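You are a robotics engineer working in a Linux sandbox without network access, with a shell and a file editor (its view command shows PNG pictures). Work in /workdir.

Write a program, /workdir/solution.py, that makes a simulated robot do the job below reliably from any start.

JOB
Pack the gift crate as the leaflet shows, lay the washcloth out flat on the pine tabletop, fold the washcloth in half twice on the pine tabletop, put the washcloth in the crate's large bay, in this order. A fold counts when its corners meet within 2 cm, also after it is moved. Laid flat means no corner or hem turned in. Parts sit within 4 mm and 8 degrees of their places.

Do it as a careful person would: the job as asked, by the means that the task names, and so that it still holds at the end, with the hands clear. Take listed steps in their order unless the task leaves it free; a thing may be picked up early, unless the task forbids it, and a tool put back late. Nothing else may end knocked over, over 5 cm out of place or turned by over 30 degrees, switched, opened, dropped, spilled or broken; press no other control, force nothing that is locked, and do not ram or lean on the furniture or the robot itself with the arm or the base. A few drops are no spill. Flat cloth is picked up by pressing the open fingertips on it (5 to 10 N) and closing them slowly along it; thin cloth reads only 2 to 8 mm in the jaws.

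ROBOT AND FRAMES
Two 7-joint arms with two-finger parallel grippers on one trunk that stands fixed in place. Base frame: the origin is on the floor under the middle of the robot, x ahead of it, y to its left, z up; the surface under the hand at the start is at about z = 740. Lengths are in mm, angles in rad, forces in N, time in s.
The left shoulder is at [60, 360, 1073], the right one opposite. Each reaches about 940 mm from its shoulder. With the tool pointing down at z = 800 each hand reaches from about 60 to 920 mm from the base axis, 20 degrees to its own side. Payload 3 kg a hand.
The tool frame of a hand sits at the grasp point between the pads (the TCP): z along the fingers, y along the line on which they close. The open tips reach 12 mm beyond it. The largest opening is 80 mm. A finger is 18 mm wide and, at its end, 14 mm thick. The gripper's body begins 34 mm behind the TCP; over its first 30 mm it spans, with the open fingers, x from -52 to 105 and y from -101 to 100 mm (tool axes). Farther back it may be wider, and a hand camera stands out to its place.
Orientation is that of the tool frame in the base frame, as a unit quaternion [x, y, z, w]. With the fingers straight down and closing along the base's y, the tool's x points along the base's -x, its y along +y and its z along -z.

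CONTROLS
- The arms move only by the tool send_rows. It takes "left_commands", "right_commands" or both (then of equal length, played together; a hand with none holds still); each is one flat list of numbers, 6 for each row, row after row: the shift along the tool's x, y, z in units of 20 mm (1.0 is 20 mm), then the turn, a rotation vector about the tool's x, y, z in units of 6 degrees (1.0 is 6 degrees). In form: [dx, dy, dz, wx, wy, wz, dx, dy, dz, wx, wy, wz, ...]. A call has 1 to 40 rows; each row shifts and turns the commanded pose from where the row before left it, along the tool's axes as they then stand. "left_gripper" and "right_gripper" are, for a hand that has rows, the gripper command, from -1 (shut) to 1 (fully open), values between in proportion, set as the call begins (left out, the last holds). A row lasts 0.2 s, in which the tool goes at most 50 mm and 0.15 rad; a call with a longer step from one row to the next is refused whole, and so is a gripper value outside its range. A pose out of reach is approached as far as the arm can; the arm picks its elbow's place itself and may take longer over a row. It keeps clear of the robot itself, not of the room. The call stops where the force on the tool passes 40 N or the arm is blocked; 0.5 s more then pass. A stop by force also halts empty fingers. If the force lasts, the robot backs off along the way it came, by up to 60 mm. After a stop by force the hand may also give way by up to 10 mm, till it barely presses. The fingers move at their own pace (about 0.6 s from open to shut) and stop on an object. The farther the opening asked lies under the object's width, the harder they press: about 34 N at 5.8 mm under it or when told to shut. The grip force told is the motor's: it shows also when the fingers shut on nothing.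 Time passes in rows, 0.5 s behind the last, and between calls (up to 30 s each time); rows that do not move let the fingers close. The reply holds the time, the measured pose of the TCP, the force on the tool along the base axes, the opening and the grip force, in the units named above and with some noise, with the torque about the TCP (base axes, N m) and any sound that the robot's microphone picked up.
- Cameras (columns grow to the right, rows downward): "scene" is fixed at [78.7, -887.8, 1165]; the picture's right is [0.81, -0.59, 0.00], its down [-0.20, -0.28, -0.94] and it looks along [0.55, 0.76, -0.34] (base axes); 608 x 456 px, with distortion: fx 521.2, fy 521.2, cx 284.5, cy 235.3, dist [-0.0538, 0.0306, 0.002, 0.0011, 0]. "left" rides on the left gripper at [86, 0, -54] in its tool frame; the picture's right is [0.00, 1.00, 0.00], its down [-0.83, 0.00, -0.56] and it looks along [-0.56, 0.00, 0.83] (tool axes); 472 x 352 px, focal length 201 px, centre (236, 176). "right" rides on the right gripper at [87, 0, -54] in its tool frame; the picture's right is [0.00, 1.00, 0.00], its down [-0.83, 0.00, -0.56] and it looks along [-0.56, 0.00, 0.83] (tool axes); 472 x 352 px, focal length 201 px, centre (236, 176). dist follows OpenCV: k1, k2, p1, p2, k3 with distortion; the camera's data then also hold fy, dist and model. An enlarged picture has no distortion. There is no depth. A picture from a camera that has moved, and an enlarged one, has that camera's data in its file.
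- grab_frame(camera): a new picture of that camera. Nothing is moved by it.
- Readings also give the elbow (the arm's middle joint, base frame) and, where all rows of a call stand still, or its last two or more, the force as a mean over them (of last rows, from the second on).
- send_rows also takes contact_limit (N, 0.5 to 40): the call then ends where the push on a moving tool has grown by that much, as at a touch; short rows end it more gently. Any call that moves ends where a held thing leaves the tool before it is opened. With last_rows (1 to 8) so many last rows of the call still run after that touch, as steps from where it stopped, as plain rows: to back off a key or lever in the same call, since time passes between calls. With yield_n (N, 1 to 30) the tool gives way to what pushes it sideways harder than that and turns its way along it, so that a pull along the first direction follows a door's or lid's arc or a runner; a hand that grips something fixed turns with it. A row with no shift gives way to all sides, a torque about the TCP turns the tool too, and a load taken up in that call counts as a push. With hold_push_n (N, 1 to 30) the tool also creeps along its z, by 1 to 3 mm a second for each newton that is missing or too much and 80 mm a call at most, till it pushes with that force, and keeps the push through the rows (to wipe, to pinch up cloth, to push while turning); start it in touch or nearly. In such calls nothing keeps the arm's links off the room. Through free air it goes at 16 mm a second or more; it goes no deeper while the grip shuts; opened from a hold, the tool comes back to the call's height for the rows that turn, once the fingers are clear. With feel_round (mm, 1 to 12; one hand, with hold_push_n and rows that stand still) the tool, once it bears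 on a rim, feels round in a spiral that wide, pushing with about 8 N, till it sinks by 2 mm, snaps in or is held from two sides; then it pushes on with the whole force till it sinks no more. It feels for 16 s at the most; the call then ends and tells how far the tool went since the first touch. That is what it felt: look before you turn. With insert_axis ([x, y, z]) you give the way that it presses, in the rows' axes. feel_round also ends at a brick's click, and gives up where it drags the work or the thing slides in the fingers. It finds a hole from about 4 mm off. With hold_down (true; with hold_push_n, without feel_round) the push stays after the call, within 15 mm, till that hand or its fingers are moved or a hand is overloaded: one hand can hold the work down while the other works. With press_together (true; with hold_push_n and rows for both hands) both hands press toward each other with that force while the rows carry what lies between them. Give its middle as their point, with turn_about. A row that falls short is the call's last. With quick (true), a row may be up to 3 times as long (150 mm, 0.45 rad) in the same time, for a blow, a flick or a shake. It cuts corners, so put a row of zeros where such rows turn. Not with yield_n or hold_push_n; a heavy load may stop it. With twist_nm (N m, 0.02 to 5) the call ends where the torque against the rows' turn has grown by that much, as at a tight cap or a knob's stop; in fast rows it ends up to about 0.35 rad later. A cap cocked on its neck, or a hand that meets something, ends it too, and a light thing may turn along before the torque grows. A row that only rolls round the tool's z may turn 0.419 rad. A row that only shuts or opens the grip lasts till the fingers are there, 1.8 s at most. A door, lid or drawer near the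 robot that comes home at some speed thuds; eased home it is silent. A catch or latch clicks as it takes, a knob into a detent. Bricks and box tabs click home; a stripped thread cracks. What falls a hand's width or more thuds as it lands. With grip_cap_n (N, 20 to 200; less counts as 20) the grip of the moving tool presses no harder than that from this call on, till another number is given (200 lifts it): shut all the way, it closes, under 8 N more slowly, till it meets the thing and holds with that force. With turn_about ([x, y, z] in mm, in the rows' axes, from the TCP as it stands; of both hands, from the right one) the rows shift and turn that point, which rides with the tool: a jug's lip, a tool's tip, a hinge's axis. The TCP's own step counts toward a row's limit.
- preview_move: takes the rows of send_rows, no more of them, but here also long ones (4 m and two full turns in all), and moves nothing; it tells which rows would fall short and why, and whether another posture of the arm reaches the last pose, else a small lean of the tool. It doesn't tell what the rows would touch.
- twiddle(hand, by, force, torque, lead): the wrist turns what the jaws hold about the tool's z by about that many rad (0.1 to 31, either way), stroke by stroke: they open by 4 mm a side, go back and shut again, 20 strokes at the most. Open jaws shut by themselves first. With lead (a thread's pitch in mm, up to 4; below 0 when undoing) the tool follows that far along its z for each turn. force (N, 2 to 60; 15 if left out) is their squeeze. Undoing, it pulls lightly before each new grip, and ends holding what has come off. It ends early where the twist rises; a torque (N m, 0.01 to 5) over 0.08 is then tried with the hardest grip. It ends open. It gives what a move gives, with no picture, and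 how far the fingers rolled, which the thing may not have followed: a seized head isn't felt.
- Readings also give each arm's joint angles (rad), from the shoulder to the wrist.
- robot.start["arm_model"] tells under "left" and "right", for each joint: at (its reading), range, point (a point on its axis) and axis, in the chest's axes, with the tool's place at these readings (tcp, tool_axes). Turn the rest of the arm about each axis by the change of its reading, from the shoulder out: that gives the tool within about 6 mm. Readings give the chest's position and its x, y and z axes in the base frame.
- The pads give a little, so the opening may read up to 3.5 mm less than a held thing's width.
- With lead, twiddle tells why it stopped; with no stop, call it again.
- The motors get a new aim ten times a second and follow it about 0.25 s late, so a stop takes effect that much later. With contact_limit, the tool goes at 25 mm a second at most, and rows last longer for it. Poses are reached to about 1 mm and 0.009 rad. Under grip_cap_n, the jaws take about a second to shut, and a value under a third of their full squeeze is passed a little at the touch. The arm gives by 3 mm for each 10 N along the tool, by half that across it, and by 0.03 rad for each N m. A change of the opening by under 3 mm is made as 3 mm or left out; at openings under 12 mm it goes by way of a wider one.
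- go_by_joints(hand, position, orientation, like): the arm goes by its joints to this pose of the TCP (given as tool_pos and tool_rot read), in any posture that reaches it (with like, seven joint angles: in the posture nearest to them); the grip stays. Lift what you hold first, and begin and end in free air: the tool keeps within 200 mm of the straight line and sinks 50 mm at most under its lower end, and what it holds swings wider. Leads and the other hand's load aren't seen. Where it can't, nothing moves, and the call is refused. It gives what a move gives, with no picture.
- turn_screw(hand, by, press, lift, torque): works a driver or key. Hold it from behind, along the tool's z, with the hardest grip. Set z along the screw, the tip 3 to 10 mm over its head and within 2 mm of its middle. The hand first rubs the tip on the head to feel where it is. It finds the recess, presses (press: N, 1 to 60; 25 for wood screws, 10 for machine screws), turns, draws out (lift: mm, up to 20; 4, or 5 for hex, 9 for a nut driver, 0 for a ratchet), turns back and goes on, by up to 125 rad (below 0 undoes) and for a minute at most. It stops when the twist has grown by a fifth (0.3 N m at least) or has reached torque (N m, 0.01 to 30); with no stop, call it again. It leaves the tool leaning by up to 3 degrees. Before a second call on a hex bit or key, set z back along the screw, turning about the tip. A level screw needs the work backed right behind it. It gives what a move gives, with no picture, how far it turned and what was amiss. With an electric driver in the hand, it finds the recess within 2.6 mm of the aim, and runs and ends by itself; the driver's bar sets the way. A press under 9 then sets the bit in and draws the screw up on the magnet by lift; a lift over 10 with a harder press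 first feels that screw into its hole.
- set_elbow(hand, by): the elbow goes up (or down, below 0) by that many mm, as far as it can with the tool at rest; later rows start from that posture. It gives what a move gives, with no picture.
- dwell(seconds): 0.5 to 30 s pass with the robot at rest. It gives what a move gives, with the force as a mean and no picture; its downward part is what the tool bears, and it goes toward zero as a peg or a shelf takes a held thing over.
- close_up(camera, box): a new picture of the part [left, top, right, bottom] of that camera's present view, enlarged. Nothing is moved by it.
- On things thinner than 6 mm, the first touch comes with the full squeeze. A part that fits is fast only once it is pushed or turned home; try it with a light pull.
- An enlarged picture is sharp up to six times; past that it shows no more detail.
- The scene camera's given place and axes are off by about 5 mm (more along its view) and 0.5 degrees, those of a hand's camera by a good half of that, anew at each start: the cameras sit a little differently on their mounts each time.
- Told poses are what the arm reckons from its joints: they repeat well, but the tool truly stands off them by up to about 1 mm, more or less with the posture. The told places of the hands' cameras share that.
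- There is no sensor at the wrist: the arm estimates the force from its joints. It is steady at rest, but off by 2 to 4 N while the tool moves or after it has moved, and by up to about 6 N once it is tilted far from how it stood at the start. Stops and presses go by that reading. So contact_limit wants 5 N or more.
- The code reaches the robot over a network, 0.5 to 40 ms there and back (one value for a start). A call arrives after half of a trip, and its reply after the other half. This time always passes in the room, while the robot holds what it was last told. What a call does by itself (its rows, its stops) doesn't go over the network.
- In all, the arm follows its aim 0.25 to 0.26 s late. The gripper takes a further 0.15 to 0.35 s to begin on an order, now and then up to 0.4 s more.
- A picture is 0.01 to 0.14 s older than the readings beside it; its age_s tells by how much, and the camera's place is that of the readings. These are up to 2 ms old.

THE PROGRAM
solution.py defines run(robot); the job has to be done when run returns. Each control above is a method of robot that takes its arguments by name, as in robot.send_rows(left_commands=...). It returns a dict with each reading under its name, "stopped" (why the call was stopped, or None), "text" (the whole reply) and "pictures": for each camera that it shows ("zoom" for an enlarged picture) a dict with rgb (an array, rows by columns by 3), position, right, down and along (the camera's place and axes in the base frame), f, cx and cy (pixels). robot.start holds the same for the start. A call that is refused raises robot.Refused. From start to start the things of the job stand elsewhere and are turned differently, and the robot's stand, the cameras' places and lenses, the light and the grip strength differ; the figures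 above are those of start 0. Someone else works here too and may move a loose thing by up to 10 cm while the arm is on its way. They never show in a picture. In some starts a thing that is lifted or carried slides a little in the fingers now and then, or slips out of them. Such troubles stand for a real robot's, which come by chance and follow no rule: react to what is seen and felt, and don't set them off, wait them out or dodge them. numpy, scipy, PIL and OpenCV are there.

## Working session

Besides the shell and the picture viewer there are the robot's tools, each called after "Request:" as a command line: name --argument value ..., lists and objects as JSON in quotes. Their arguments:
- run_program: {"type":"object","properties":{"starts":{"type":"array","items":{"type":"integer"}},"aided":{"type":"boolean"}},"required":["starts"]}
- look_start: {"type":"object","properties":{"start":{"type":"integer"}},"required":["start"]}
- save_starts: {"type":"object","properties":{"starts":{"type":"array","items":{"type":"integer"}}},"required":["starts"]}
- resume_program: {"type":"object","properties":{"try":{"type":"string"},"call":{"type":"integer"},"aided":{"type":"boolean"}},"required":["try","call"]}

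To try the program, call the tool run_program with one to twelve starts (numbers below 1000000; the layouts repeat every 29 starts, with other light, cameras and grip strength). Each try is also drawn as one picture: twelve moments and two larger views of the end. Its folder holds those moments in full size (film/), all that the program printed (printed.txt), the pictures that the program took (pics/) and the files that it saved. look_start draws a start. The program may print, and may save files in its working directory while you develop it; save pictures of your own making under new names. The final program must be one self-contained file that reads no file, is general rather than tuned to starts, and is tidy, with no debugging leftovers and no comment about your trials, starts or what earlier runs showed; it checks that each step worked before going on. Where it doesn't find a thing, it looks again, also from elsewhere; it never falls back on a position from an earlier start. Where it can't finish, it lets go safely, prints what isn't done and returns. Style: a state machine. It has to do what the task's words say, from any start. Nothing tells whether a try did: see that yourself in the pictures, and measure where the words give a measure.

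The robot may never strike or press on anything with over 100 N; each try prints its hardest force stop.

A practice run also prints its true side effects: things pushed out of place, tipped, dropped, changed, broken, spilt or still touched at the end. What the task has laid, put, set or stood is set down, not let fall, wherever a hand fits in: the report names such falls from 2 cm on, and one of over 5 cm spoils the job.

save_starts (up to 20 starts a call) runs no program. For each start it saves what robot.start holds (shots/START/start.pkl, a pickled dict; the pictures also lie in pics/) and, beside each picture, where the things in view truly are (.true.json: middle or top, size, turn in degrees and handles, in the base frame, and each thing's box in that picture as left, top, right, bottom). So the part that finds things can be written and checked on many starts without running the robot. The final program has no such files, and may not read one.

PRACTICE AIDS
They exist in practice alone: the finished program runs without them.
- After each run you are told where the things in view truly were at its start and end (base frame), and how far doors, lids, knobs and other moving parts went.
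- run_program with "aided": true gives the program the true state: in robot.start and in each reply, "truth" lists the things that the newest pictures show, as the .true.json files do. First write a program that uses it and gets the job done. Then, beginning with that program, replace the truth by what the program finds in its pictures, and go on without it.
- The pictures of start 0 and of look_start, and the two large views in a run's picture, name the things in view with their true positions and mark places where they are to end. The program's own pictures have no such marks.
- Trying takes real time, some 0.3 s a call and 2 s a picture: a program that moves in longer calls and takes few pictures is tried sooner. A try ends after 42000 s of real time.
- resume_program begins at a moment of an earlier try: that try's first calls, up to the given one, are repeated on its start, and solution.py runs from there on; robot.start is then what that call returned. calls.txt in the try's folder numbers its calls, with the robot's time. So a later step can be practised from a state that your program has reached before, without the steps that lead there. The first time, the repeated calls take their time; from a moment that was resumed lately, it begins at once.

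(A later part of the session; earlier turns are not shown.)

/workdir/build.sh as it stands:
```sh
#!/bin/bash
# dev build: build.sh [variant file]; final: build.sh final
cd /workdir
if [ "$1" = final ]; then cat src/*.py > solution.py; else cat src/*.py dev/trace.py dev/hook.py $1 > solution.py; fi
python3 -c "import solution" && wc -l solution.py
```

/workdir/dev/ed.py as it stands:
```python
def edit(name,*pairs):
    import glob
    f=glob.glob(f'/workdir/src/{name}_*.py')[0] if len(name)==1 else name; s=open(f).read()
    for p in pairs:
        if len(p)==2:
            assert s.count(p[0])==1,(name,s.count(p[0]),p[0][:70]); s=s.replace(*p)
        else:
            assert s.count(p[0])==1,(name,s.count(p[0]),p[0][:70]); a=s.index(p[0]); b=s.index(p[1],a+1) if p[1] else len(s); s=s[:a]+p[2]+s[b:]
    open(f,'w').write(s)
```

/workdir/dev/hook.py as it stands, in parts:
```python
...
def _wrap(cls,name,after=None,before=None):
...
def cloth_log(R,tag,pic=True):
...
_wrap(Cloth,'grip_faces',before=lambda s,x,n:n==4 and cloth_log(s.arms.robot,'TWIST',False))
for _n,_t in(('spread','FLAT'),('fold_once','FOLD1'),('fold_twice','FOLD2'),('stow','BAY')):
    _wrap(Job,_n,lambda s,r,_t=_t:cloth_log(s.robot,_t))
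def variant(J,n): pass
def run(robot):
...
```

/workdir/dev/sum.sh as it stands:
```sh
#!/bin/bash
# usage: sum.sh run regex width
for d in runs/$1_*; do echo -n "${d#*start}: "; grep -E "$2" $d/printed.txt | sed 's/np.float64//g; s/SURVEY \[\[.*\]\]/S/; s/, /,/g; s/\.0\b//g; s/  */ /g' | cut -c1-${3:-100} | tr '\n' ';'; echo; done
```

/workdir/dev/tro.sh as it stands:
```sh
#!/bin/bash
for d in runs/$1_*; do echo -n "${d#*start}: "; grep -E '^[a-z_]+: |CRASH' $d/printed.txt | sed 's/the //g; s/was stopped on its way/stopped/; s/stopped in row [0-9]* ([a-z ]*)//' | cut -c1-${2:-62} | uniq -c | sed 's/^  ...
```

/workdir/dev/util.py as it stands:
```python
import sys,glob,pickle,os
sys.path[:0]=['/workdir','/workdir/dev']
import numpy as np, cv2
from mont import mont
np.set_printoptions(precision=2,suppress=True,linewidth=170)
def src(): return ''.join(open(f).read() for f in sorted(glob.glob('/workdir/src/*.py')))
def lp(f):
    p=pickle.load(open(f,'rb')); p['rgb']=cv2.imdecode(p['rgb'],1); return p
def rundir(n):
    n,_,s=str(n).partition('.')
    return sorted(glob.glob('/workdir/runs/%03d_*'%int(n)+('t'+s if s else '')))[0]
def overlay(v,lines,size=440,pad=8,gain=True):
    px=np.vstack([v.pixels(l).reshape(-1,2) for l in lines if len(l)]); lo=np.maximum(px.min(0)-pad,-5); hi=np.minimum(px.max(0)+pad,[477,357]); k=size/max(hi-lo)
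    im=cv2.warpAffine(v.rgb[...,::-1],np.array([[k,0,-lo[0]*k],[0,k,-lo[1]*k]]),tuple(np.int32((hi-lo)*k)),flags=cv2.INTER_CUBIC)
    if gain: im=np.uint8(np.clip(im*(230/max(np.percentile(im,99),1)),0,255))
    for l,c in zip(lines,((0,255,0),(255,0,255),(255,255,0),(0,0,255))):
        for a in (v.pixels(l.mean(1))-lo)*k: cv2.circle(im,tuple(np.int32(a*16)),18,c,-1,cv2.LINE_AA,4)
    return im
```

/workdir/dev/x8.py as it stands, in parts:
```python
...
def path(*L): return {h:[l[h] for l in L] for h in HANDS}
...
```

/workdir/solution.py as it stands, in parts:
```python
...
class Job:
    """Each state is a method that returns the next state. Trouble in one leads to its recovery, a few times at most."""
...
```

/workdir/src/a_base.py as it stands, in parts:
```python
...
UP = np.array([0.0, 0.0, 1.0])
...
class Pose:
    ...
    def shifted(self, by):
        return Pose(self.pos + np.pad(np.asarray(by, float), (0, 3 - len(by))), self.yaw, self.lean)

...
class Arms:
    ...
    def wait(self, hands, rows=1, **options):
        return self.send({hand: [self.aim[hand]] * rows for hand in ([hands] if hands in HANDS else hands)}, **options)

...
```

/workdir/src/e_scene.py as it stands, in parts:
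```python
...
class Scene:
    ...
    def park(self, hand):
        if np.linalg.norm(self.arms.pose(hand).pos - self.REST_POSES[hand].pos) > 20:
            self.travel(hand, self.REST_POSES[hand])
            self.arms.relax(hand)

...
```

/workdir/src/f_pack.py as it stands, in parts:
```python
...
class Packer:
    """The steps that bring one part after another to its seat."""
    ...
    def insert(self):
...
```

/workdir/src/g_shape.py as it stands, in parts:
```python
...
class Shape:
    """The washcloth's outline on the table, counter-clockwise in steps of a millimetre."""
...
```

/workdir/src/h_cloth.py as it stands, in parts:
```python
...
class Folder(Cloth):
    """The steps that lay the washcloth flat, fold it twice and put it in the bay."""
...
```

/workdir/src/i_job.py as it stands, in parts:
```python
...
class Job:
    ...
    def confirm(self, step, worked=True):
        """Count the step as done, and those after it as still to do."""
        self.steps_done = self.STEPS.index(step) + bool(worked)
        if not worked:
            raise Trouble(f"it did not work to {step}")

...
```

```bash
cd /workdir && cat > tmp/e3.py <<'EOF'
import sys; sys.path.insert(0,'dev')
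from ed import edit
edit('h',
('''what they took for a hem
''','''what they took for a hem
        self.twist = 0.0        # how far the packet has still to be turned before it is stowed
'''),
('''        self.arms.wait("left", gap=30)
        pose = self.arms.pose("left")
''','''        self.arms.wait("left", gap=30)
        pose, self.twist = self.arms.pose("left"), -90.0
'''),
('''skew, -90 - skew, 50, 36)
''','''skew, self.twist - skew, 50, 36)
        self.twist = 0.0
'''))
EOF
python3 tmp/e3.py; cat > dev/v1.py <<'EOF'
def cloth_only(J):
    def skip():
        for p in J.scene.parts: p.packed=True
        J.confirm("pack the crate"); J.scene.park("right"); return J.spread
    skip.__name__='skip'; J.find_parts=skip
def variant(J,n):
    cloth_only(J)
    v={58:'Q1',112:'Q2',121:'Q3',122:'Q1',131:'Q2',117:'Q1',125:'Q2',128:'A',73:'AS',118:'AS',124:'Q3S',126:'Q4'}[n]; print('VARIANT',v)
    tail=((10,138,10),(-75,100,25),(-122,55,30),(-136,35,30)); head=((122,45,-75),(80,92,-50),(25,150,-10))
    if 'Q1' in v: Folder.FLIP=head+((-62,225,30),(-62,226,30),(-62,225,30))+tail
    if 'Q2' in v: Folder.FLIP=head+((-90,255,30),(-90,256,30),(-90,255,30))+tail
    if 'Q3' in v: Folder.FLIP=head+((-100,262,20),(-125,295,30),(-125,296,30),(-115,275,30),(-85,245,30))+tail
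    if 'Q4' in v: Folder.FLIP=head+((-40,180,25),(-110,215,40),(-110,216,40),(-50,170,30))+tail
    if 'S' in v:
        f=J.folder.fold_once
        def g(shape):
            t=Shape.tips; Shape.tips=lambda s:t(s)+[(-10,0),(-10,0),(10,0),(10,0)]
            try: f(shape)
            finally: Shape.tips=t
        J.folder.fold_once=g
EOF
sed -i 's/^_wrap(Cloth,.corner_at.*/&\n_wrap(Folder,"view_bay",lambda s,r,*a:print("INBAY %.2f"%(r.area\/SIDE**2),r.sides().round(),r.misses(r.quad()).round(),s.in_bay(r)))/' dev/hook.py
python3 - <<'EOF'
import sys; sys.path.insert(0,'/workdir/dev')
from ed import edit
edit('/workdir/dev/hook.py',("for _n,_t in((",'def variant',"""_wrap(Job,'confirm',before=lambda s,step,*a:Job.STEPS.index(step) and cloth_log(s.robot,(0,'FLAT','FOLD1','FOLD2','BAY')[Job.STEPS.index(step)]))
"""))
EOF
cat dev/dry.py
```

```text
# dry run with a kinematic stand-in and mocked perception
import sys; sys.path.insert(0,'dev')
from util import *
from tr import truth
import time
exec(src())
NAME={'divider':'crate divider','soap':'guest soap','lip balm':'lip balm','bottle':'bubble bath bottle'}
class R:
    class Refused(Exception): pass
    def __init__(s,n): s.start=pickle.load(open(f'shots/{n}/start.pkl','rb')); s.now=dict(s.start); s.poly=None; s.t=0; s.low=set()
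    def send_rows(s,**k):
        n=dict(s.now)
        for h in HANDS:
            if h+'_commands' in k:
                q=J.arms.pose(h); p=q.pos; r=Rotation.from_matrix(q.rot); rows=np.reshape(k[h+'_commands'],(-1,6))
                for row in rows:
                    p=p+r.apply(row[:3]*20); r=r*Rotation.from_rotvec(np.radians(row[3:]*6)); q=Pose.from_matrix(p,r.as_matrix(),q.yaw)
                if reach_left(h,q)<-8: s.low.add('%s%s l%s %d'%(h[0],np.int32(p),np.int32(q.lean),reach_left(h,q)))
                n[h+'_tool_pos']=p.tolist(); n[h+'_tool_rot']=r.as_quat().tolist(); n[h+'_joint angles']=[0]*6+[np.radians(q.yaw-bearing(p-SHOULDER[h]))*(1 if h=='left' else -1)]
                g=k.get(h+'_gripper')
                if g is not None: n[h+'_finger_gap']=(g+1)*40 if g>-1 else (J.packer.move.width if J.packer.next_part() else 10)
        s.t+=len(rows)*.2+.5; n['stopped']=None; n['text']=''; s.now=n; return n
    def grab_frame(s,camera,box=None):
        v=J.arms.camera_at(camera,J.arms.pose(camera)); im=np.full((352,472,3),(200,160,100),np.uint8); c=v.centre+.5; f=v.f
        if box: z=min(472/(box[2]-box[0]),352/(box[3]-box[1])); f*=z; c=(c-np.add(box[:2],box[2:])/2)*z+[236,176]
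        p=dict(rgb=im,f=f,cx=c[0],cy=c[1],position=v.told_pos,**dict(zip(('right','down','along'),v.told_axes.T)))
        if s.poly is not None: cv2.fillPoly(im,[np.int32(np.clip(View(p).pixels([at(q,3) for q in s.poly]),-1e4,1e4)*16)],(130,100,170),cv2.LINE_AA,4)
        return {'pictures':{camera:p,'zoom':p}}
    close_up=grab_frame
def after(cls,name,fn):
    f=getattr(cls,name)
    def g(s,*a,**k): r=f(s,*a,**k); fn(s,*a,**k); return r
    setattr(cls,name,g)
def setp(c,h): rb.poly=rectangle(c,h,0)[:,:2]
midp=lambda s:(s.arms.pose('left').pos+s.arms.pose('right').pos)[:2]/2
f0=Folder.release_both
def rel(s,*a):
    flat='lay the washcloth flat' in J.undone; setp(midp(s)-[125 if flat else 65,0],(148 if flat else 74,148)); f0(s,*a)
Folder.release_both=rel
def sl(s,a,b,yaw=0,turn=0,gap=80,height=0):
    if gap<10 and len(rb.poly)>4: rb.poly[0]=np.array(b)+26*heading(-115); rb.poly=rb.poly[[0,3,4]]
    else: rb.poly=(rb.poly-a)@about_z(turn)[:2,:2].T+b
after(Cloth,'slide',sl)
after(Folder,'fold_twice',lambda s,*a:setp(rb.poly.mean(0)-[0,74],(74,74)))
after(Folder,'stow',lambda s,*a:setp(c-[64.5,0],(74,74)))
Crate.find=lambda s,*a:np.r_[c,0,0]; Crate.measure=lambda s,*a:(np.r_[c,0,0],1); Crate.calibrate=lambda s,*a:(np.r_[c,0,0],np.zeros(6),1)
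Part.find=lambda s,*a,**k:(1.2,SP[s.name]); Part.measure=lambda s,v,spot,*a:(spot,1); Part.shows_at=lambda *a:1; Divider.end_offset=lambda *a:np.zeros(2)
def fb(s,v): s.table=Table(c[0]-208,c[1]-365,c[1]+495); s.leaflet=Leaflet(c[0]+180,c[1]+85)
Scene.find_bounds=fb; after(Scene,'calibrate',lambda s,h:s.white.__setitem__(h,np.zeros(3)))
_e=Scene.sight_left_edge
def se(s): _e(s); fb(s,0)
Scene.sight_left_edge=se
for n in map(int,sys.argv[1:]):
    T=truth(n); g=lambda n:[t for t in T if t['name']==n]; c=np.array(g("crate's large bay")[0]['top'][:2])+[64.5,0]; balls=g('gift ball'); SP={}
    for p in leaflet_parts():
        t=g(NAME[p.name])[0] if p.name in NAME else balls.pop(); SP[p.name]=np.r_[t['centre'][:2],t['yaw'],t['foot_top_z'][0]-740]
    rb=R(n); o=np.array(g('washcloth')[0]['own_corners'])[:,:2]; rb.poly=np.array([o[2],o[2]+[55,55],o[3]-[15,70],o[3],o[0]-[60,-20],o[1]])
    J=Job(rb); t0=time.process_time(); print(n,c+[92,65],end=' '); J.run(); print('   t%.0f cpu%.0f'%(rb.t,time.process_time()-t0),' | '.join(rb.low))
```

```bash
cd /workdir && python3 - <<'EOF'
import sys; sys.path.insert(0,'/workdir/dev')
from ed import edit
edit('/workdir/dev/dry.py',
("[0]*6+[np","[0,0,.45,0,0,0]+[np"),
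("(g+1)*40 if g>-1 else","(g+1)*40 if 'grip_cap_n' not in k else"),
("'lay the washcloth flat' in J.undone","J.steps_done<2"),
("def fb(s,v)","_l=Packer.lower; Packer.lower=lambda s,p:_l(s,p.shifted(UP*6))\ndef fb(s,v)"))
EOF
python3 dev/dry.py 0 1 15 25 2>&1 | cut -c1-250; ./build.sh dev/v1.py
```

```text
0 [648.5 -10. ] The job is done.
   t344 cpu12 l[477 -32 796] l[  0 -44] -26 | l[400 104 760] l[0 0] -9
1 [598.5 -60. ] The job is done.
   t322 cpu10 l[427 -82 796] l[  0 -44] -55
15 [797.5 140. ] The job is done.
   t378 cpu13 
25 [797.5 140. ] The job is done.
   t408 cpu14 
1988 solution.py
```

Request:
run_program --starts '[58,112,121,122,131,117,125,128,73,118,124,126]' --aided true

```text
start 58: the program ran to its end; ended at 248 s after 121 calls; force stops 0; side effects: none; picture: runs/021_start58/film.png
truly, at the start (base frame, mm): crate divider middle [552.0, -238.0, 771.0], turned -4.0 degrees; bubble bath bottle middle [559.0, -401.0, 782.0], turned -49.0 degrees; lip balm middle [371.0, -346.0, 769.0], turned 141.0 degrees; guest soap middle [638.0, -341.0, 760.0], turned -145.0 degrees; gift ball middle [451.0, -398.0, 765.0], turned 143.0 degrees; gift ball middle [539.0, -325.0, 765.0], turned 0.0 degrees; gift ball middle [400.0, -239.0, 765.0], turned -77.0 degrees; washcloth middle [616.0, 261.0, 759.0], its own corners [[591.0, 371.0, 743.0], [555.0, 265.0, 743.0], [688.0, 100.0, 743.0], [717.0, 313.0, 744.0]], 35% lying open; pine tabletop top [648.0, -10.0, 740.0], turned -90.0 degrees; crate's large bay top [492.0, -75.0, 745.0], turned -90.0 degrees; divider rest middle [552.0, -238.0, 749.0], turned -94.0 degrees; pine gift crate middle [556.0, -75.0, 760.0], turned -90.0 degrees; leaflet middle [832.0, -200.0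, 873.0], turned -90.0 degrees
truly, at the end (base frame, mm): crate divider middle [552.0, -238.0, 771.0], turned -4.0 degrees; bubble bath bottle middle [559.0, -401.0, 782.0], turned -49.0 degrees; lip balm middle [371.0, -346.0, 769.0], turned 141.0 degrees; guest soap middle [638.0, -341.0, 760.0], turned -145.0 degrees; gift ball middle [451.0, -398.0, 765.0], turned 143.0 degrees; gift ball middle [539.0, -325.0, 765.0], turned 0.0 degrees; gift ball middle [400.0, -239.0, 765.0], turned -77.0 degrees; washcloth middle [491.0, -76.0, 758.0], its own corners [[418.0, -6.0, 760.0], [421.0, 0.0, 755.0], [425.0, -1.0, 749.0], [428.0, -18.0, 768.0]], 28% lying open; pine tabletop top [648.0, -10.0, 740.0], turned -90.0 degrees; crate's large bay top [492.0, -75.0, 745.0], turned -90.0 degrees
truly, parts that move: light switch rocker turns from -7 (shut) to 7 (open) degrees: 7 at the start, 7 to 7 on the way, 7 at the end
 [158, 152, 311, 246]}
  crate [554.4 -74.1  -0.    0. ] 0.29
  #119 close_up {'camera': 'left', 'box': [84, 0, 384, 210]}
INBAY 0.26 [146. 150. 147. 159.] [7. 7. 7. 6.] True
  #120 close_up {'camera': 'scene', 'box': [140, 228, 292, 342]}
BAY [[-4,1,6],[-7,-5,11],[3,-17,19]] max 19 top 40.0
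  #121 t248.3 L[11] [450.4,379.0,1060.3] y0.1 l[-13.9,-0.0] F[-0.8,0.6,1.7] g79.7 
The job is done.
CPU 9

start 112: the program ran to its end; ended at 230 s after 147 calls; force stops 0; side effects: face cloth on the floor; picture: runs/021_start112/film.png
truly, at the start (base frame, mm): crate divider middle [707.0, -83.0, 771.0], turned 7.0 degrees; bubble bath bottle middle [780.0, -170.0, 782.0], turned 39.0 degrees; lip balm middle [724.0, -251.0, 769.0], turned -149.0 degrees; guest soap middle [528.0, -244.0, 760.0], turned -17.0 degrees; gift ball middle [632.0, -190.0, 765.0], turned 36.0 degrees; gift ball middle [714.0, -165.0, 765.0], turned -172.0 degrees; gift ball middle [522.0, -101.0, 765.0], turned 149.0 degrees; washcloth middle [696.0, 398.0, 757.0], its own corners [[725.0, 491.0, 743.0], [634.0, 425.0, 743.0], [693.0, 222.0, 743.0], [820.0, 410.0, 743.0]], 41% lying open; pine tabletop top [798.0, 140.0, 740.0], turned -90.0 degrees; crate's large bay top [641.0, 75.0, 745.0], turned -90.0 degrees; divider rest middle [707.0, -83.0, 749.0], turned -83.0 degrees; pine gift crate middle [706.0, 75.0, 760.0], turned -90.0 degrees; leaflet middle [982.0, -50.0, 873.0], turned -90.0 degrees
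truly, at the end (base frame, mm): crate divider middle [707.0, -83.0, 771.0], turned 7.0 degrees; bubble bath bottle middle [780.0, -170.0, 782.0], turned 39.0 degrees; lip balm middle [724.0, -251.0, 769.0], turned -149.0 degrees; guest soap middle [528.0, -244.0, 760.0], turned -17.0 degrees; gift ball middle [632.0, -190.0, 765.0], turned 36.0 degrees; gift ball middle [714.0, -165.0, 765.0], turned -172.0 degrees; gift ball middle [522.0, -101.0, 765.0], turned 149.0 degrees; washcloth middle [496.0, 372.0, 16.0], its own corners [[526.0, 549.0, 6.0], [417.0, 351.0, 4.0], [568.0, 199.0, 4.0], [555.0, 448.0, 3.0]], 39% lying open; pine tabletop top [798.0, 140.0, 740.0], turned -90.0 degrees; crate's large bay top [641.0, 75.0, 745.0], turned -90.0 degrees
truly, parts that move: light switch rocker turns from -7 (shut) to 7 (open) degrees: 7 at the start, 7 to 7 on the way, 7 at the end
5 t225.7 L[2] [710.6,90.1,1088.6] y-0.3 l[-13.9,0.0] F[-2.1,2.9,-0.5] g60.1 R[2] [420.9,-559.7,1070.1] y20.0 l[-0.1,-0.0] F[0.1,1.3,0.4] g59.5 
  #146 t226.4 R[1] [420.0,-560.2,1040.0] y20.0 l[-0.1,-0.0] F[-0.7,-0.1,1.8] g59.5 
  #147 t229.7 L[9] [451.1,379.3,1058.6] y-0.3 l[-13.9,0.2] F[-1.5,0.6,-1.1] g60.1 
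Not done: lay the washcloth flat, fold it once, fold it twice, put it in the bay
CPU 10

start 121: the program ran to its end; ended at 674 s after 317 calls; force stops 6, the hardest at 59 N; side effects: none; picture: runs/021_start121/film.png
truly, at the start (base frame, mm): crate divider middle [604.0, -137.0, 771.0], turned -4.0 degrees; bubble bath bottle middle [545.0, -300.0, 782.0], turned 22.0 degrees; lip balm middle [567.0, -235.0, 769.0], turned -47.0 degrees; guest soap middle [626.0, -233.0, 760.0], turned -128.0 degrees; gift ball middle [450.0, -268.0, 765.0], turned 36.0 degrees; gift ball middle [732.0, -239.0, 765.0], turned 100.0 degrees; gift ball middle [444.0, -142.0, 765.0], turned 90.0 degrees; washcloth middle [586.0, 372.0, 759.0], its own corners [[573.0, 469.0, 744.0], [524.0, 377.0, 743.0], [639.0, 209.0, 743.0], [686.0, 432.0, 747.0]], 36% lying open; pine tabletop top [698.0, 90.0, 740.0], turned -90.0 degrees; crate's large bay top [541.0, 25.0, 745.0], turned -90.0 degrees; pine gift crate middle [606.0, 25.0, 760.0], turned -90.0 degrees; divider rest middle [604.0, -137.0, 749.0], turned -94.0 degrees; light switch rocker middle [984.0, -280.0, 1193.0], turned to 7.0 degrees (shut -7.0, open 7.0); leaflet middle [882.0, -100.0, 873.0], turned -90.0 degrees
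truly, at the end (base frame, mm): crate divider middle [604.0, -137.0, 771.0], turned -4.0 degrees; bubble bath bottle middle [545.0, -300.0, 782.0], turned 22.0 degrees; lip balm middle [567.0, -235.0, 769.0], turned -47.0 degrees; guest soap middle [626.0, -233.0, 760.0], turned -128.0 degrees; gift ball middle [450.0, -268.0, 765.0], turned 36.0 degrees; gift ball middle [732.0, -239.0, 765.0], turned 100.0 degrees; gift ball middle [444.0, -142.0, 765.0], turned 90.0 degrees; washcloth middle [776.0, 342.0, 745.0], its own corners [[698.0, 159.0, 743.0], [589.0, 436.0, 743.0], [872.0, 500.0, 743.0], [875.0, 250.0, 751.0]], 86% lying open; pine tabletop top [698.0, 90.0, 740.0], turned -90.0 degrees; crate's large bay top [541.0, 25.0, 745.0], turned -90.0 degrees
truly, parts that move: light switch rocker turns from -7 (shut) to 7 (open) degrees: 7 at the start, 7 to 7 on the way, 7 at the end
8,159,743],[589,436,743],[872,500,743],[875,250,751]] 0.86 777.0 
  #316 t670.2 R[1] [419.8,-559.6,1040.5] y19.9 l[0.0,0.0] F[0.0,-0.9,2.7] g59.9  TXT stops so far: 6,the hardest at 59 N
  #317 t673.8 L[10] [450.8,377.7,1061.6] y0.5 l[-14.1,-0.2] F[-0.7,-0.2,0.0] g59.4  TXT stops so far: 6,the hardest at 59 N
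Not done: lay the washcloth flat, fold it once, fold it twice, put it in the bay
CPU 26

start 122: the program ran to its end; ended at 237 s after 122 calls; force stops 0; side effects: none; picture: runs/021_start122/film.png
truly, at the start (base frame, mm): crate divider middle [588.0, -225.0, 771.0], turned 2.0 degrees; bubble bath bottle middle [566.0, -405.0, 782.0], turned -175.0 degrees; lip balm middle [635.0, -278.0, 769.0], turned -152.0 degrees; guest soap middle [719.0, -307.0, 760.0], turned -4.0 degrees; gift ball middle [554.0, -333.0, 765.0], turned 156.0 degrees; gift ball middle [734.0, -370.0, 765.0], turned -154.0 degrees; gift ball middle [448.0, -305.0, 765.0], turned -110.0 degrees; washcloth middle [593.0, 240.0, 759.0], its own corners [[577.0, 329.0, 743.0], [529.0, 234.0, 743.0], [681.0, 88.0, 743.0], [686.0, 300.0, 743.0]], 36% lying open; pine tabletop top [698.0, -10.0, 740.0], turned -90.0 degrees; crate's large bay top [542.0, -75.0, 745.0], turned -90.0 degrees; pine gift crate middle [606.0, -75.0, 760.0], turned -90.0 degrees
truly, at the end (base frame, mm): crate divider middle [588.0, -223.0, 771.0], turned 2.0 degrees; bubble bath bottle middle [566.0, -405.0, 782.0], turned -175.0 degrees; lip balm middle [635.0, -278.0, 769.0], turned -152.0 degrees; guest soap middle [719.0, -307.0, 760.0], turned -4.0 degrees; gift ball middle [554.0, -333.0, 765.0], turned 156.0 degrees; gift ball middle [734.0, -370.0, 765.0], turned -154.0 degrees; gift ball middle [448.0, -305.0, 765.0], turned -110.0 degrees; washcloth middle [544.0, -78.0, 758.0], its own corners [[469.0, -12.0, 760.0], [479.0, -1.0, 756.0], [479.0, -1.0, 751.0], [485.0, -10.0, 767.0]], 28% lying open; pine tabletop top [698.0, -10.0, 740.0], turned -90.0 degrees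; crate's large bay top [541.0, -75.0, 745.0], turned -90.0 degrees
57, 153, 313, 248]}
  crate [605.5 -75.9   0.    0. ] 0.3
  #120 close_up {'camera': 'left', 'box': [80, 0, 389, 212]}
INBAY 0.25 [144. 146. 154. 158.] [ 6.  6.  3. 12.] True
  #121 close_up {'camera': 'scene', 'box': [194, 183, 342, 295]}
BAY [[0,0,5],[-10,-11,9],[6,-9,16]] max 16 top 37.0
  #122 t237.3 L[11] [449.5,379.8,1059.9] y-0.0 l[-13.9,0.0] F[-1.2,0.0,-0.2] g80.0 
The job is done.
CPU 9

start 131: the program ran to its end; ended at 236 s after 148 calls; force stops 0; side effects: face cloth on the floor; picture: runs/021_start131/film.png
truly, at the start (base frame, mm): crate divider middle [701.0, -72.0, 771.0], turned -6.0 degrees; bubble bath bottle middle [739.0, -204.0, 782.0], turned 50.0 degrees; lip balm middle [652.0, -136.0, 769.0], turned -178.0 degrees; guest soap middle [831.0, -220.0, 760.0], turned 45.0 degrees; gift ball middle [540.0, -236.0, 765.0], turned -83.0 degrees; gift ball middle [660.0, -221.0, 765.0], turned -6.0 degrees; gift ball middle [823.0, -139.0, 765.0], turned -85.0 degrees; washcloth middle [687.0, 403.0, 759.0], its own corners [[701.0, 491.0, 743.0], [626.0, 417.0, 743.0], [715.0, 227.0, 743.0], [791.0, 433.0, 744.0]], 37% lying open; pine tabletop top [798.0, 140.0, 740.0], turned -90.0 degrees; crate's large bay top [642.0, 75.0, 745.0], turned -90.0 degrees; divider rest middle [701.0, -72.0, 749.0], turned -96.0 degrees; pine gift crate middle [706.0, 75.0, 760.0], turned -90.0 degrees; leaflet middle [982.0, -50.0, 873.0], turned -90.0 degrees
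truly, at the end (base frame, mm): crate divider middle [701.0, -72.0, 771.0], turned -6.0 degrees; bubble bath bottle middle [739.0, -204.0, 782.0], turned 50.0 degrees; lip balm middle [652.0, -136.0, 769.0], turned -178.0 degrees; guest soap middle [831.0, -220.0, 760.0], turned 45.0 degrees; gift ball middle [540.0, -236.0, 765.0], turned -83.0 degrees; gift ball middle [660.0, -221.0, 765.0], turned -6.0 degrees; gift ball middle [823.0, -139.0, 765.0], turned -85.0 degrees; washcloth middle [487.0, 404.0, 16.0], its own corners [[527.0, 586.0, 3.0], [415.0, 401.0, 4.0], [529.0, 224.0, 3.0], [546.0, 459.0, 3.0]], 35% lying open; pine tabletop top [798.0, 140.0, 740.0], turned -90.0 degrees; crate's large bay top [642.0, 75.0, 745.0], turned -90.0 degrees
truly, parts that move: light switch rocker turns from -7 (shut) to 7 (open) degrees: 7 at the start, 7 to 7 on the way, 7 at the end
46 t233.1 L[2] [690.2,90.1,1089.6] y-0.2 l[-13.9,-0.2] F[-0.5,1.7,-0.7] g60.0 R[2] [419.4,-560.1,1070.2] y19.9 l[0.0,-0.1] F[-1.6,-1.5,0.1] g60.0 
  #147 t233.8 R[1] [420.7,-559.6,1039.9] y19.9 l[0.0,0.0] F[-1.9,0.2,0.5] g60.0 
  #148 t236.3 L[9] [449.8,380.4,1060.0] y-0.2 l[-13.8,-0.2] F[-0.1,0.8,0.3] g60.0 
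Not done: lay the washcloth flat, fold it once, fold it twice, put it in the bay
CPU 10

start 117: the program ran to its end; ended at 272 s after 142 calls; force stops 0; side effects: none; picture: runs/021_start117/film.png
truly, at the start (base frame, mm): crate divider middle [414.0, -280.0, 771.0], turned -5.0 degrees; bubble bath bottle middle [516.0, -386.0, 782.0], turned 3.0 degrees; lip balm middle [576.0, -344.0, 769.0], turned 27.0 degrees; guest soap middle [610.0, -295.0, 760.0], turned -12.0 degrees; gift ball middle [362.0, -450.0, 765.0], turned -147.0 degrees; gift ball middle [578.0, -425.0, 765.0], turned -75.0 degrees; gift ball middle [360.0, -369.0, 765.0], turned -42.0 degrees; washcloth middle [561.0, 172.0, 758.0], its own corners [[558.0, 283.0, 743.0], [501.0, 186.0, 743.0], [591.0, 1.0, 743.0], [675.0, 207.0, 744.0]], 37% lying open; pine tabletop top [598.0, -60.0, 740.0], turned -90.0 degrees; crate's large bay top [442.0, -125.0, 745.0], turned -90.0 degrees; divider rest middle [414.0, -280.0, 749.0], turned -95.0 degrees; leaflet middle [782.0, -250.0, 873.0], turned -90.0 degrees; pine gift crate middle [506.0, -125.0, 760.0], turned -90.0 degrees; light switch rocker middle [884.0, -430.0, 1193.0], turned to 7.0 degrees (shut -7.0, open 7.0)
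truly, at the end (base frame, mm): crate divider middle [414.0, -280.0, 771.0], turned -5.0 degrees; bubble bath bottle middle [516.0, -386.0, 782.0], turned 3.0 degrees; lip balm middle [576.0, -344.0, 769.0], turned 27.0 degrees; guest soap middle [610.0, -295.0, 760.0], turned -12.0 degrees; gift ball middle [362.0, -450.0, 765.0], turned -147.0 degrees; gift ball middle [578.0, -425.0, 765.0], turned -75.0 degrees; gift ball middle [360.0, -369.0, 765.0], turned -42.0 degrees; washcloth middle [445.0, -114.0, 758.0], its own corners [[365.0, -58.0, 761.0], [370.0, -44.0, 756.0], [375.0, -42.0, 750.0], [375.0, -62.0, 767.0]], 28% lying open; pine tabletop top [598.0, -60.0, 740.0], turned -90.0 degrees; crate's large bay top [442.0, -125.0, 745.0], turned -90.0 degrees; divider rest middle [414.0, -280.0, 749.0], turned -95.0 degrees
truly, parts that move: light switch rocker turns from -7 (shut) to 7 (open) degrees: 7 at the start, 7 to 7 on the way, 7 at the end
314, 247]}
  crate [ 504.7 -124.6    0.1    0. ] 0.29
  #140 close_up {'camera': 'left', 'box': [82, 0, 391, 211]}
INBAY 0.26 [144. 150. 150. 161.] [10.  6.  8.  7.] True
  #141 close_up {'camera': 'scene', 'box': [82, 211, 281, 360]}
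BAY [[-5,-2,6],[-10,-16,11],[0,-20,17]] max 20 top 38.0
  #142 t272.3 L[12] [450.6,379.0,1060.3] y-0.0 l[-14.1,-0.1] F[0.2,-2.0,2.5] g80.0 
The job is done.
CPU 11

start 125: the program ran to its end; ended at 583 s after 289 calls; force stops 7, the hardest at 63 N; side effects: none; picture: runs/021_start125/film.png
truly, at the start (base frame, mm): crate divider middle [622.0, -170.0, 771.0], turned 0.0 degrees; bubble bath bottle middle [630.0, -267.0, 782.0], turned -10.0 degrees; lip balm middle [794.0, -243.0, 769.0], turned -160.0 degrees; guest soap middle [676.0, -326.0, 760.0], turned 4.0 degrees; gift ball middle [519.0, -344.0, 765.0], turned -90.0 degrees; gift ball middle [717.0, -262.0, 765.0], turned -46.0 degrees; gift ball middle [535.0, -274.0, 765.0], turned 160.0 degrees; washcloth middle [608.0, 291.0, 759.0], its own corners [[622.0, 378.0, 743.0], [547.0, 304.0, 743.0], [641.0, 116.0, 743.0], [710.0, 320.0, 744.0]], 37% lying open; pine tabletop top [748.0, 40.0, 740.0], turned -90.0 degrees; crate's large bay top [592.0, -25.0, 745.0], turned -90.0 degrees; pine gift crate middle [656.0, -25.0, 760.0], turned -90.0 degrees; divider rest middle [622.0, -170.0, 749.0], turned -90.0 degrees
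truly, at the end (base frame, mm): crate divider middle [622.0, -167.0, 771.0], turned 0.0 degrees; bubble bath bottle middle [630.0, -267.0, 782.0], turned -10.0 degrees; lip balm middle [794.0, -243.0, 769.0], turned -160.0 degrees; guest soap middle [676.0, -326.0, 760.0], turned 4.0 degrees; gift ball middle [519.0, -344.0, 765.0], turned -90.0 degrees; gift ball middle [717.0, -262.0, 765.0], turned -46.0 degrees; gift ball middle [535.0, -274.0, 765.0], turned 160.0 degrees; washcloth middle [557.0, 207.0, 770.0], its own corners [[577.0, 283.0, 762.0], [559.0, 254.0, 749.0], [550.0, 252.0, 749.0], [605.0, 273.0, 785.0]], 23% lying open; pine tabletop top [748.0, 40.0, 740.0], turned -90.0 degrees; crate's large bay top [568.0, 150.0, 745.0], turned -110.0 degrees
4] g59.5  TXT stops so far: 7,the hardest at 63 N
  #289 t583.2 L[0] [450.7,377.4,1062.4] y0.5 l[-14.0,0.4] F[-0.4,1.0,1.7] g59.5 hand=left position=[450.5,377.4,1062.5] like=[-0.38999999999999996,0.518,0.45,2.379,0.0,1.384,0.304] orientation=[-0.004,0.992,0.004,-0.123] TXT stops so far: 7,the hardest at 63 N
Not done: lay the washcloth flat, fold it once, fold it twice, put it in the bay
CPU 23

start 128: the program ran to its end; ended at 233 s after 120 calls; force stops 0; side effects: none; picture: runs/021_start128/film.png
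truly, at the start (base frame, mm): crate divider middle [568.0, -225.0, 771.0], turned -1.0 degrees; bubble bath bottle middle [624.0, -306.0, 782.0], turned 64.0 degrees; lip balm middle [700.0, -259.0, 769.0], turned 155.0 degrees; guest soap middle [643.0, -392.0, 760.0], turned -131.0 degrees; gift ball middle [394.0, -367.0, 765.0], turned -89.0 degrees; gift ball middle [505.0, -313.0, 765.0], turned -57.0 degrees; gift ball middle [410.0, -291.0, 765.0], turned -54.0 degrees; washcloth middle [515.0, 276.0, 759.0], its own corners [[533.0, 366.0, 743.0], [453.0, 290.0, 743.0], [540.0, 103.0, 743.0], [623.0, 309.0, 745.0]], 36% lying open; pine tabletop top [648.0, -10.0, 740.0], turned -90.0 degrees; crate's large bay top [492.0, -75.0, 745.0], turned -90.0 degrees; divider rest middle [568.0, -225.0, 749.0], turned -91.0 degrees; pine gift crate middle [556.0, -75.0, 760.0], turned -90.0 degrees; leaflet middle [832.0, -200.0, 873.0], turned -90.0 degrees; light switch rocker middle [934.0, -380.0, 1193.0], turned to 7.0 degrees (shut -7.0, open 7.0)
truly, at the end (base frame, mm): crate divider middle [568.0, -224.0, 771.0], turned -1.0 degrees; bubble bath bottle middle [624.0, -306.0, 782.0], turned 64.0 degrees; lip balm middle [700.0, -259.0, 769.0], turned 155.0 degrees; guest soap middle [643.0, -392.0, 760.0], turned -131.0 degrees; gift ball middle [394.0, -367.0, 765.0], turned -89.0 degrees; gift ball middle [505.0, -313.0, 765.0], turned -57.0 degrees; gift ball middle [410.0, -291.0, 765.0], turned -54.0 degrees; washcloth middle [494.0, -78.0, 758.0], its own corners [[420.0, -9.0, 760.0], [428.0, 0.0, 756.0], [431.0, -1.0, 749.0], [433.0, -13.0, 766.0]], 28% lying open; pine tabletop top [648.0, -10.0, 740.0], turned -90.0 degrees; crate's large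 bay top [492.0, -75.0, 745.0], turned -90.0 degrees
truly, parts that move: light switch rocker turns from -7 (shut) to 7 (open) degrees: 7 at the start, 7 to 7 on the way, 7 at the end
, 153, 312, 248]}
  crate [555.9 -75.2   0.1   0. ] 0.3
  #118 close_up {'camera': 'left', 'box': [83, 0, 387, 212]}
INBAY 0.26 [143. 150. 154. 160.] [ 2.  7.  7. 11.] True
  #119 close_up {'camera': 'scene', 'box': [177, 232, 292, 318]}
BAY [[-3,1,7],[-11,-8,11],[2,-12,17]] max 14 top 39.0
  #120 t233.1 L[11] [450.8,379.8,1059.8] y-0.1 l[-13.8,-0.1] F[1.6,-1.5,0.4] g79.8 
The job is done.
CPU 9

start 73: the program ran to its end; ended at 231 s after 146 calls; force stops 0; side effects: face cloth on the floor; picture: runs/021_start73/film.png
truly, at the start (base frame, mm): crate divider middle [701.0, -72.0, 771.0], turned -6.0 degrees; bubble bath bottle middle [739.0, -204.0, 782.0], turned 50.0 degrees; lip balm middle [652.0, -136.0, 769.0], turned -178.0 degrees; guest soap middle [831.0, -220.0, 760.0], turned 45.0 degrees; gift ball middle [540.0, -236.0, 765.0], turned -83.0 degrees; gift ball middle [660.0, -220.0, 765.0], turned -6.0 degrees; gift ball middle [823.0, -139.0, 765.0], turned -85.0 degrees; washcloth middle [686.0, 403.0, 759.0], its own corners [[700.0, 491.0, 743.0], [626.0, 417.0, 743.0], [715.0, 228.0, 743.0], [791.0, 433.0, 744.0]], 37% lying open; pine tabletop top [798.0, 140.0, 740.0], turned -90.0 degrees; crate's large bay top [641.0, 75.0, 745.0], turned -90.0 degrees; divider rest middle [701.0, -72.0, 749.0], turned -96.0 degrees
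truly, at the end (base frame, mm): crate divider middle [701.0, -72.0, 771.0], turned -6.0 degrees; bubble bath bottle middle [739.0, -204.0, 782.0], turned 50.0 degrees; lip balm middle [652.0, -136.0, 769.0], turned -178.0 degrees; guest soap middle [831.0, -220.0, 760.0], turned 45.0 degrees; gift ball middle [540.0, -236.0, 765.0], turned -83.0 degrees; gift ball middle [660.0, -220.0, 765.0], turned -6.0 degrees; gift ball middle [823.0, -139.0, 765.0], turned -85.0 degrees; washcloth middle [486.0, 354.0, 16.0], its own corners [[527.0, 526.0, 6.0], [424.0, 321.0, 3.0], [434.0, 226.0, 15.0], [549.0, 445.0, 3.0]], 35% lying open; pine tabletop top [798.0, 140.0, 740.0], turned -90.0 degrees; crate's large bay top [641.0, 75.0, 745.0], turned -90.0 degrees
truly, parts that move: light switch rocker turns from -7 (shut) to 7 (open) degrees: 7 at the start, 7 to 7 on the way, 7 at the end
44 t228.0 L[2] [712.1,89.1,1088.4] y-0.0 l[-13.8,0.2] F[-1.4,-0.2,-0.7] g59.6 R[2] [418.9,-559.8,1070.7] y20.2 l[0.6,-0.0] F[1.1,-0.5,-2.2] g59.8 
  #145 t228.7 R[1] [420.6,-560.1,1040.6] y19.8 l[0.3,0.2] F[-0.7,0.2,-0.7] g59.8 
  #146 t231.2 L[9] [450.1,380.4,1059.8] y0.0 l[-13.7,0.0] F[0.5,-0.8,-0.4] g59.6 
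Not done: lay the washcloth flat, fold it once, fold it twice, put it in the bay
CPU 11

start 118: the program ran to its end; ended at 884 s after 467 calls; force stops 0; side effects: none; picture: runs/021_start118/film.png
truly, at the start (base frame, mm): crate divider middle [647.0, -170.0, 771.0], turned 1.0 degrees; bubble bath bottle middle [792.0, -260.0, 782.0], turned 146.0 degrees; lip balm middle [718.0, -333.0, 769.0], turned 89.0 degrees; guest soap middle [709.0, -268.0, 760.0], turned 25.0 degrees; gift ball middle [494.0, -235.0, 765.0], turned -117.0 degrees; gift ball middle [583.0, -364.0, 765.0], turned -78.0 degrees; gift ball middle [509.0, -315.0, 765.0], turned 4.0 degrees; washcloth middle [645.0, 304.0, 759.0], its own corners [[634.0, 399.0, 743.0], [580.0, 305.0, 743.0], [721.0, 145.0, 743.0], [745.0, 359.0, 746.0]], 37% lying open; pine tabletop top [748.0, 40.0, 740.0], turned -90.0 degrees; crate's large bay top [592.0, -25.0, 745.0], turned -90.0 degrees; pine gift crate middle [656.0, -25.0, 760.0], turned -90.0 degrees
truly, at the end (base frame, mm): crate divider middle [647.0, -168.0, 771.0], turned 1.0 degrees; bubble bath bottle middle [792.0, -260.0, 782.0], turned 146.0 degrees; lip balm middle [718.0, -333.0, 769.0], turned 89.0 degrees; guest soap middle [709.0, -268.0, 760.0], turned 25.0 degrees; gift ball middle [494.0, -235.0, 765.0], turned -117.0 degrees; gift ball middle [583.0, -364.0, 765.0], turned -78.0 degrees; gift ball middle [509.0, -315.0, 765.0], turned 4.0 degrees; washcloth middle [595.0, -20.0, 759.0], its own corners [[517.0, 41.0, 760.0], [539.0, 49.0, 769.0], [517.0, 40.0, 749.0], [524.0, 53.0, 749.0]], 27% lying open; pine tabletop top [748.0, 40.0, 740.0], turned -90.0 degrees; crate's large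 bay top [592.0, -25.0, 745.0], turned -90.0 degrees
truly, parts that move: light switch rocker turns from -7 (shut) to 7 (open) degrees: 7 at the start, 7 to 7 on the way, 7 at the end
57, 150, 310, 245]}
  crate [654.9 -22.3   0.2   0. ] 0.33
  #465 close_up {'camera': 'left', 'box': [81, 0, 383, 209]}
INBAY 0.25 [148. 146. 147. 157.] [11.  6.  5.  7.] True
  #466 close_up {'camera': 'scene', 'box': [212, 166, 357, 274]}
BAY [[7,13,0],[0,1,11],[22,9,20]] max 24 top 45.0
  #467 t884.0 L[10] [450.4,378.8,1060.2] y-0.1 l[-14.3,0.0] F[-1.7,-0.6,1.5] g80.0 
The job is done.
CPU 37

start 124: the program ran to its end; ended at 323 s after 178 calls; force stops 0; side effects: none; picture: runs/021_start124/film.png
truly, at the start (base frame, mm): crate divider middle [578.0, -180.0, 771.0], turned -9.0 degrees; bubble bath bottle middle [554.0, -353.0, 782.0], turned -114.0 degrees; lip balm middle [723.0, -159.0, 769.0], turned -63.0 degrees; guest soap middle [643.0, -287.0, 760.0], turned 142.0 degrees; gift ball middle [741.0, -301.0, 765.0], turned -163.0 degrees; gift ball middle [554.0, -285.0, 765.0], turned -175.0 degrees; gift ball middle [453.0, -286.0, 765.0], turned 162.0 degrees; washcloth middle [683.0, 290.0, 759.0], its own corners [[698.0, 384.0, 743.0], [621.0, 304.0, 743.0], [711.0, 113.0, 743.0], [789.0, 320.0, 745.0]], 37% lying open; pine tabletop top [748.0, 40.0, 740.0], turned -90.0 degrees; crate's large bay top [592.0, -25.0, 745.0], turned -90.0 degrees; divider rest middle [578.0, -180.0, 749.0], turned -99.0 degrees; pine gift crate middle [656.0, -25.0, 760.0], turned -90.0 degrees
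truly, at the end (base frame, mm): crate divider middle [578.0, -180.0, 771.0], turned -9.0 degrees; bubble bath bottle middle [554.0, -353.0, 782.0], turned -114.0 degrees; lip balm middle [723.0, -159.0, 769.0], turned -63.0 degrees; guest soap middle [643.0, -287.0, 760.0], turned 142.0 degrees; gift ball middle [741.0, -301.0, 765.0], turned -163.0 degrees; gift ball middle [554.0, -285.0, 765.0], turned -175.0 degrees; gift ball middle [453.0, -286.0, 765.0], turned 162.0 degrees; washcloth middle [556.0, 420.0, 755.0], its own corners [[484.0, 495.0, 739.0], [471.0, 458.0, 743.0], [507.0, 488.0, 744.0], [479.0, 489.0, 755.0]], 26% lying open; pine tabletop top [748.0, 40.0, 740.0], turned -90.0 degrees; crate's large bay top [592.0, -25.0, 745.0], turned -90.0 degrees
truly, parts that move: light switch rocker turns from -7 (shut) to 7 (open) degrees: 7 at the start, 7 to 7 on the way, 7 at the end
19.7,-559.6,1039.9] y19.9 l[-0.1,-0.2] F[-0.2,-0.8,-0.5] g60.1 
  #177 t321.3 L[11] [451.2,380.8,1060.1] y0.0 l[-14.0,0.3] F[0.6,1.3,-1.0] g59.7 
  #178 t322.9 L[0] [451.6,380.5,1059.7] y-0.0 l[-13.9,0.5] F[0.7,0.0,1.3] g59.7 hand=left position=[451.2,380.8,1060.1] like=[-0.6419999999999999,-0.682,0.45,2.37,0.0,1.438,-0.511] orientation=[0.0,0.993,0.003,-0.122]
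Not done: put it in the bay
CPU 12

start 126: the program ran to its end; ended at 240 s after 123 calls; force stops 0; side effects: none; picture: runs/021_start126/film.png
truly, at the start (base frame, mm): crate divider middle [581.0, -177.0, 771.0], turned -2.0 degrees; bubble bath bottle middle [695.0, -345.0, 782.0], turned 84.0 degrees; lip balm middle [737.0, -166.0, 769.0], turned -31.0 degrees; guest soap middle [575.0, -342.0, 760.0], turned 121.0 degrees; gift ball middle [487.0, -269.0, 765.0], turned 138.0 degrees; gift ball middle [619.0, -262.0, 765.0], turned -113.0 degrees; gift ball middle [435.0, -188.0, 765.0], turned -128.0 degrees; washcloth middle [620.0, 304.0, 760.0], its own corners [[668.0, 399.0, 743.0], [573.0, 339.0, 743.0], [583.0, 138.0, 743.0], [733.0, 281.0, 744.0]], 36% lying open; pine tabletop top [698.0, 40.0, 740.0], turned -90.0 degrees; crate's large bay top [542.0, -25.0, 745.0], turned -90.0 degrees; divider rest middle [581.0, -177.0, 749.0], turned -92.0 degrees; pine gift crate middle [606.0, -25.0, 760.0], turned -90.0 degrees; leaflet middle [882.0, -150.0, 873.0], turned -90.0 degrees
truly, at the end (base frame, mm): crate divider middle [581.0, -177.0, 771.0], turned -1.0 degrees; bubble bath bottle middle [695.0, -345.0, 782.0], turned 84.0 degrees; lip balm middle [737.0, -166.0, 769.0], turned -31.0 degrees; guest soap middle [575.0, -342.0, 760.0], turned 121.0 degrees; gift ball middle [487.0, -269.0, 765.0], turned 138.0 degrees; gift ball middle [619.0, -262.0, 765.0], turned -113.0 degrees; gift ball middle [435.0, -188.0, 765.0], turned -128.0 degrees; washcloth middle [543.0, -28.0, 759.0], its own corners [[468.0, 38.0, 761.0], [481.0, 46.0, 756.0], [478.0, 47.0, 751.0], [477.0, 37.0, 768.0]], 25% lying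 open; pine tabletop top [698.0, 40.0, 740.0], turned -90.0 degrees; crate's large bay top [542.0, -26.0, 745.0], turned -90.0 degrees
truly, parts that move: light switch rocker turns from -7 (shut) to 7 (open) degrees: 7 at the start, 7 to 7 on the way, 7 at the end
[156, 153, 311, 248]}
  crate [605.7 -26.3   0.7   0. ] 0.29
  #121 close_up {'camera': 'left', 'box': [82, 0, 386, 212]}
INBAY 0.24 [137. 147. 148. 152.] [5. 2. 3. 8.] True
  #122 close_up {'camera': 'scene', 'box': [124, 227, 302, 361]}
BAY [[3,-1,5],[-10,-9,10],[-1,-10,17]] max 15 top 43.0
  #123 t239.7 L[10] [450.5,379.2,1059.8] y0.1 l[-14.0,-0.0] F[0.8,2.2,0.1] g79.8 
The job is done.
CPU 9
```

```bash
cd /workdir; dev/tro.sh 021 70 | cut -c1-330; dev/sum.sh 021 '^(VARIANT|FOLD|BAY)' | cut -c1-260
```

```text
112: spread: it did not work to lay washcloth flat;spread: a move with washcloth fell short: out of reach;spread: washcloth is not to be seen;5 free_hands: washcloth is not to be seen;

117: 
118: spread: a move with washcloth fell short: : held thing left tool; comm;spread: it did not work to lay washcloth flat;spread: a move with washcloth fell short: out of reach;2 spread: it did not work to lay washcloth flat;spread: washcloth is out of reach;spread: it did not work to lay washcloth flat;spread: right hand has no

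121: fold_twice: it did not work to fold it twice;spread: a move with washcloth fell short: : force on tool passed its l;3 spread: a move with washcloth fell short: out of reach;spread: left hand has no proper hold of washcloth;spread: a move with washcloth fell short: out of reach;2 spread: a move with washcloth fell short: : f

122: 
124: 5 stow: left hand has no proper hold of washcloth;

125: stow: it did not work to put it in bay;2 spread: a move with washcloth fell short: : force on tool passed its l;2 spread: a move with washcloth fell short: out of reach;2 spread: a move with washcloth fell short: : force on tool passed its l;3 spread: a move with washcloth fell short: out of reach;

126: 
128: 
131: spread: it did not work to lay washcloth flat;spread: a move with washcloth fell short: out of reach;spread: washcloth is not to be seen;5 free_hands: washcloth is not to be seen;

58: 
73: spread: it did not work to lay washcloth flat;spread: a move with washcloth fell short: out of reach;spread: washcloth is not to be seen;5 free_hands: washcloth is not to be seen;

112: VARIANT Q2;
117: VARIANT Q1;FOLD1 [-6,1,6] [-8,-3,4] top 39;FOLD2 [[-6,-1,6],[-2,-6,12],[4,1,17]] max 10 top 54;BAY [[-5,-2,6],[-10,-16,11],[0,-20,17]] max 20 top 38;
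118: VARIANT AS;FOLD1 [-16,8,0] [3,9,7] top 23;FOLD2 [[-17,9,0],[-16,3,6],[-20,24,18]] max 31 top 37;BAY [[7,13,0],[0,1,11],[22,9,20]] max 24 top 45;
121: VARIANT Q3;FOLD1 [-5,5,6] [-2,0,6] top 16;FOLD2 [[4,-25,0],[-1,-43,0],[3,-45,11]] max 45 top 46;
122: VARIANT Q1;FOLD1 [-2,6,4] [-2,1,6] top 23;FOLD2 [[-2,2,5],[0,-9,11],[-5,9,17]] max 19 top 31;BAY [[0,0,5],[-10,-11,9],[6,-9,16]] max 16 top 37;
124: VARIANT Q3S;FOLD1 [-1,20,1] [-11,-8,4] top 30;FOLD2 [[28,-35,-8],[-8,-25,-6],[3,-30,5]] max 45 top 36;
125: VARIANT Q2;FOLD1 [-3,6,4] [0,2,6] top 21;FOLD2 [[0,-1,6],[2,-13,12],[-3,2,17]] max 16 top 30;BAY [[-4,-2,6],[-15,-14,9],[-3,-14,15]] max 21 top 36;
126: VARIANT Q4;FOLD1 [-5,9,5] [-2,0,5] top 28;FOLD2 [[-2,5,5],[-1,-10,12],[-2,-2,18]] max 15 top 39;BAY [[3,-1,5],[-10,-9,10],[-1,-10,17]] max 15 top 43;
128: VARIANT A;FOLD1 [-7,2,7] [-8,-2,4] top 43;FOLD2 [[-7,3,6],[-2,-7,12],[-1,8,17]] max 15 top 56;BAY [[-3,1,7],[-11,-8,11],[2,-12,17]] max 14 top 39;
131: VARIANT Q2;
58: VARIANT Q1;FOLD1 [-7,3,3] [-10,-1,6] top 21;FOLD2 [[-7,0,5],[-6,-5,11],[3,0,19]] max 10 top 36;BAY [[-4,1,6],[-7,-5,11],[3,-17,19]] max 19 top 40;
73: VARIANT AS;
```

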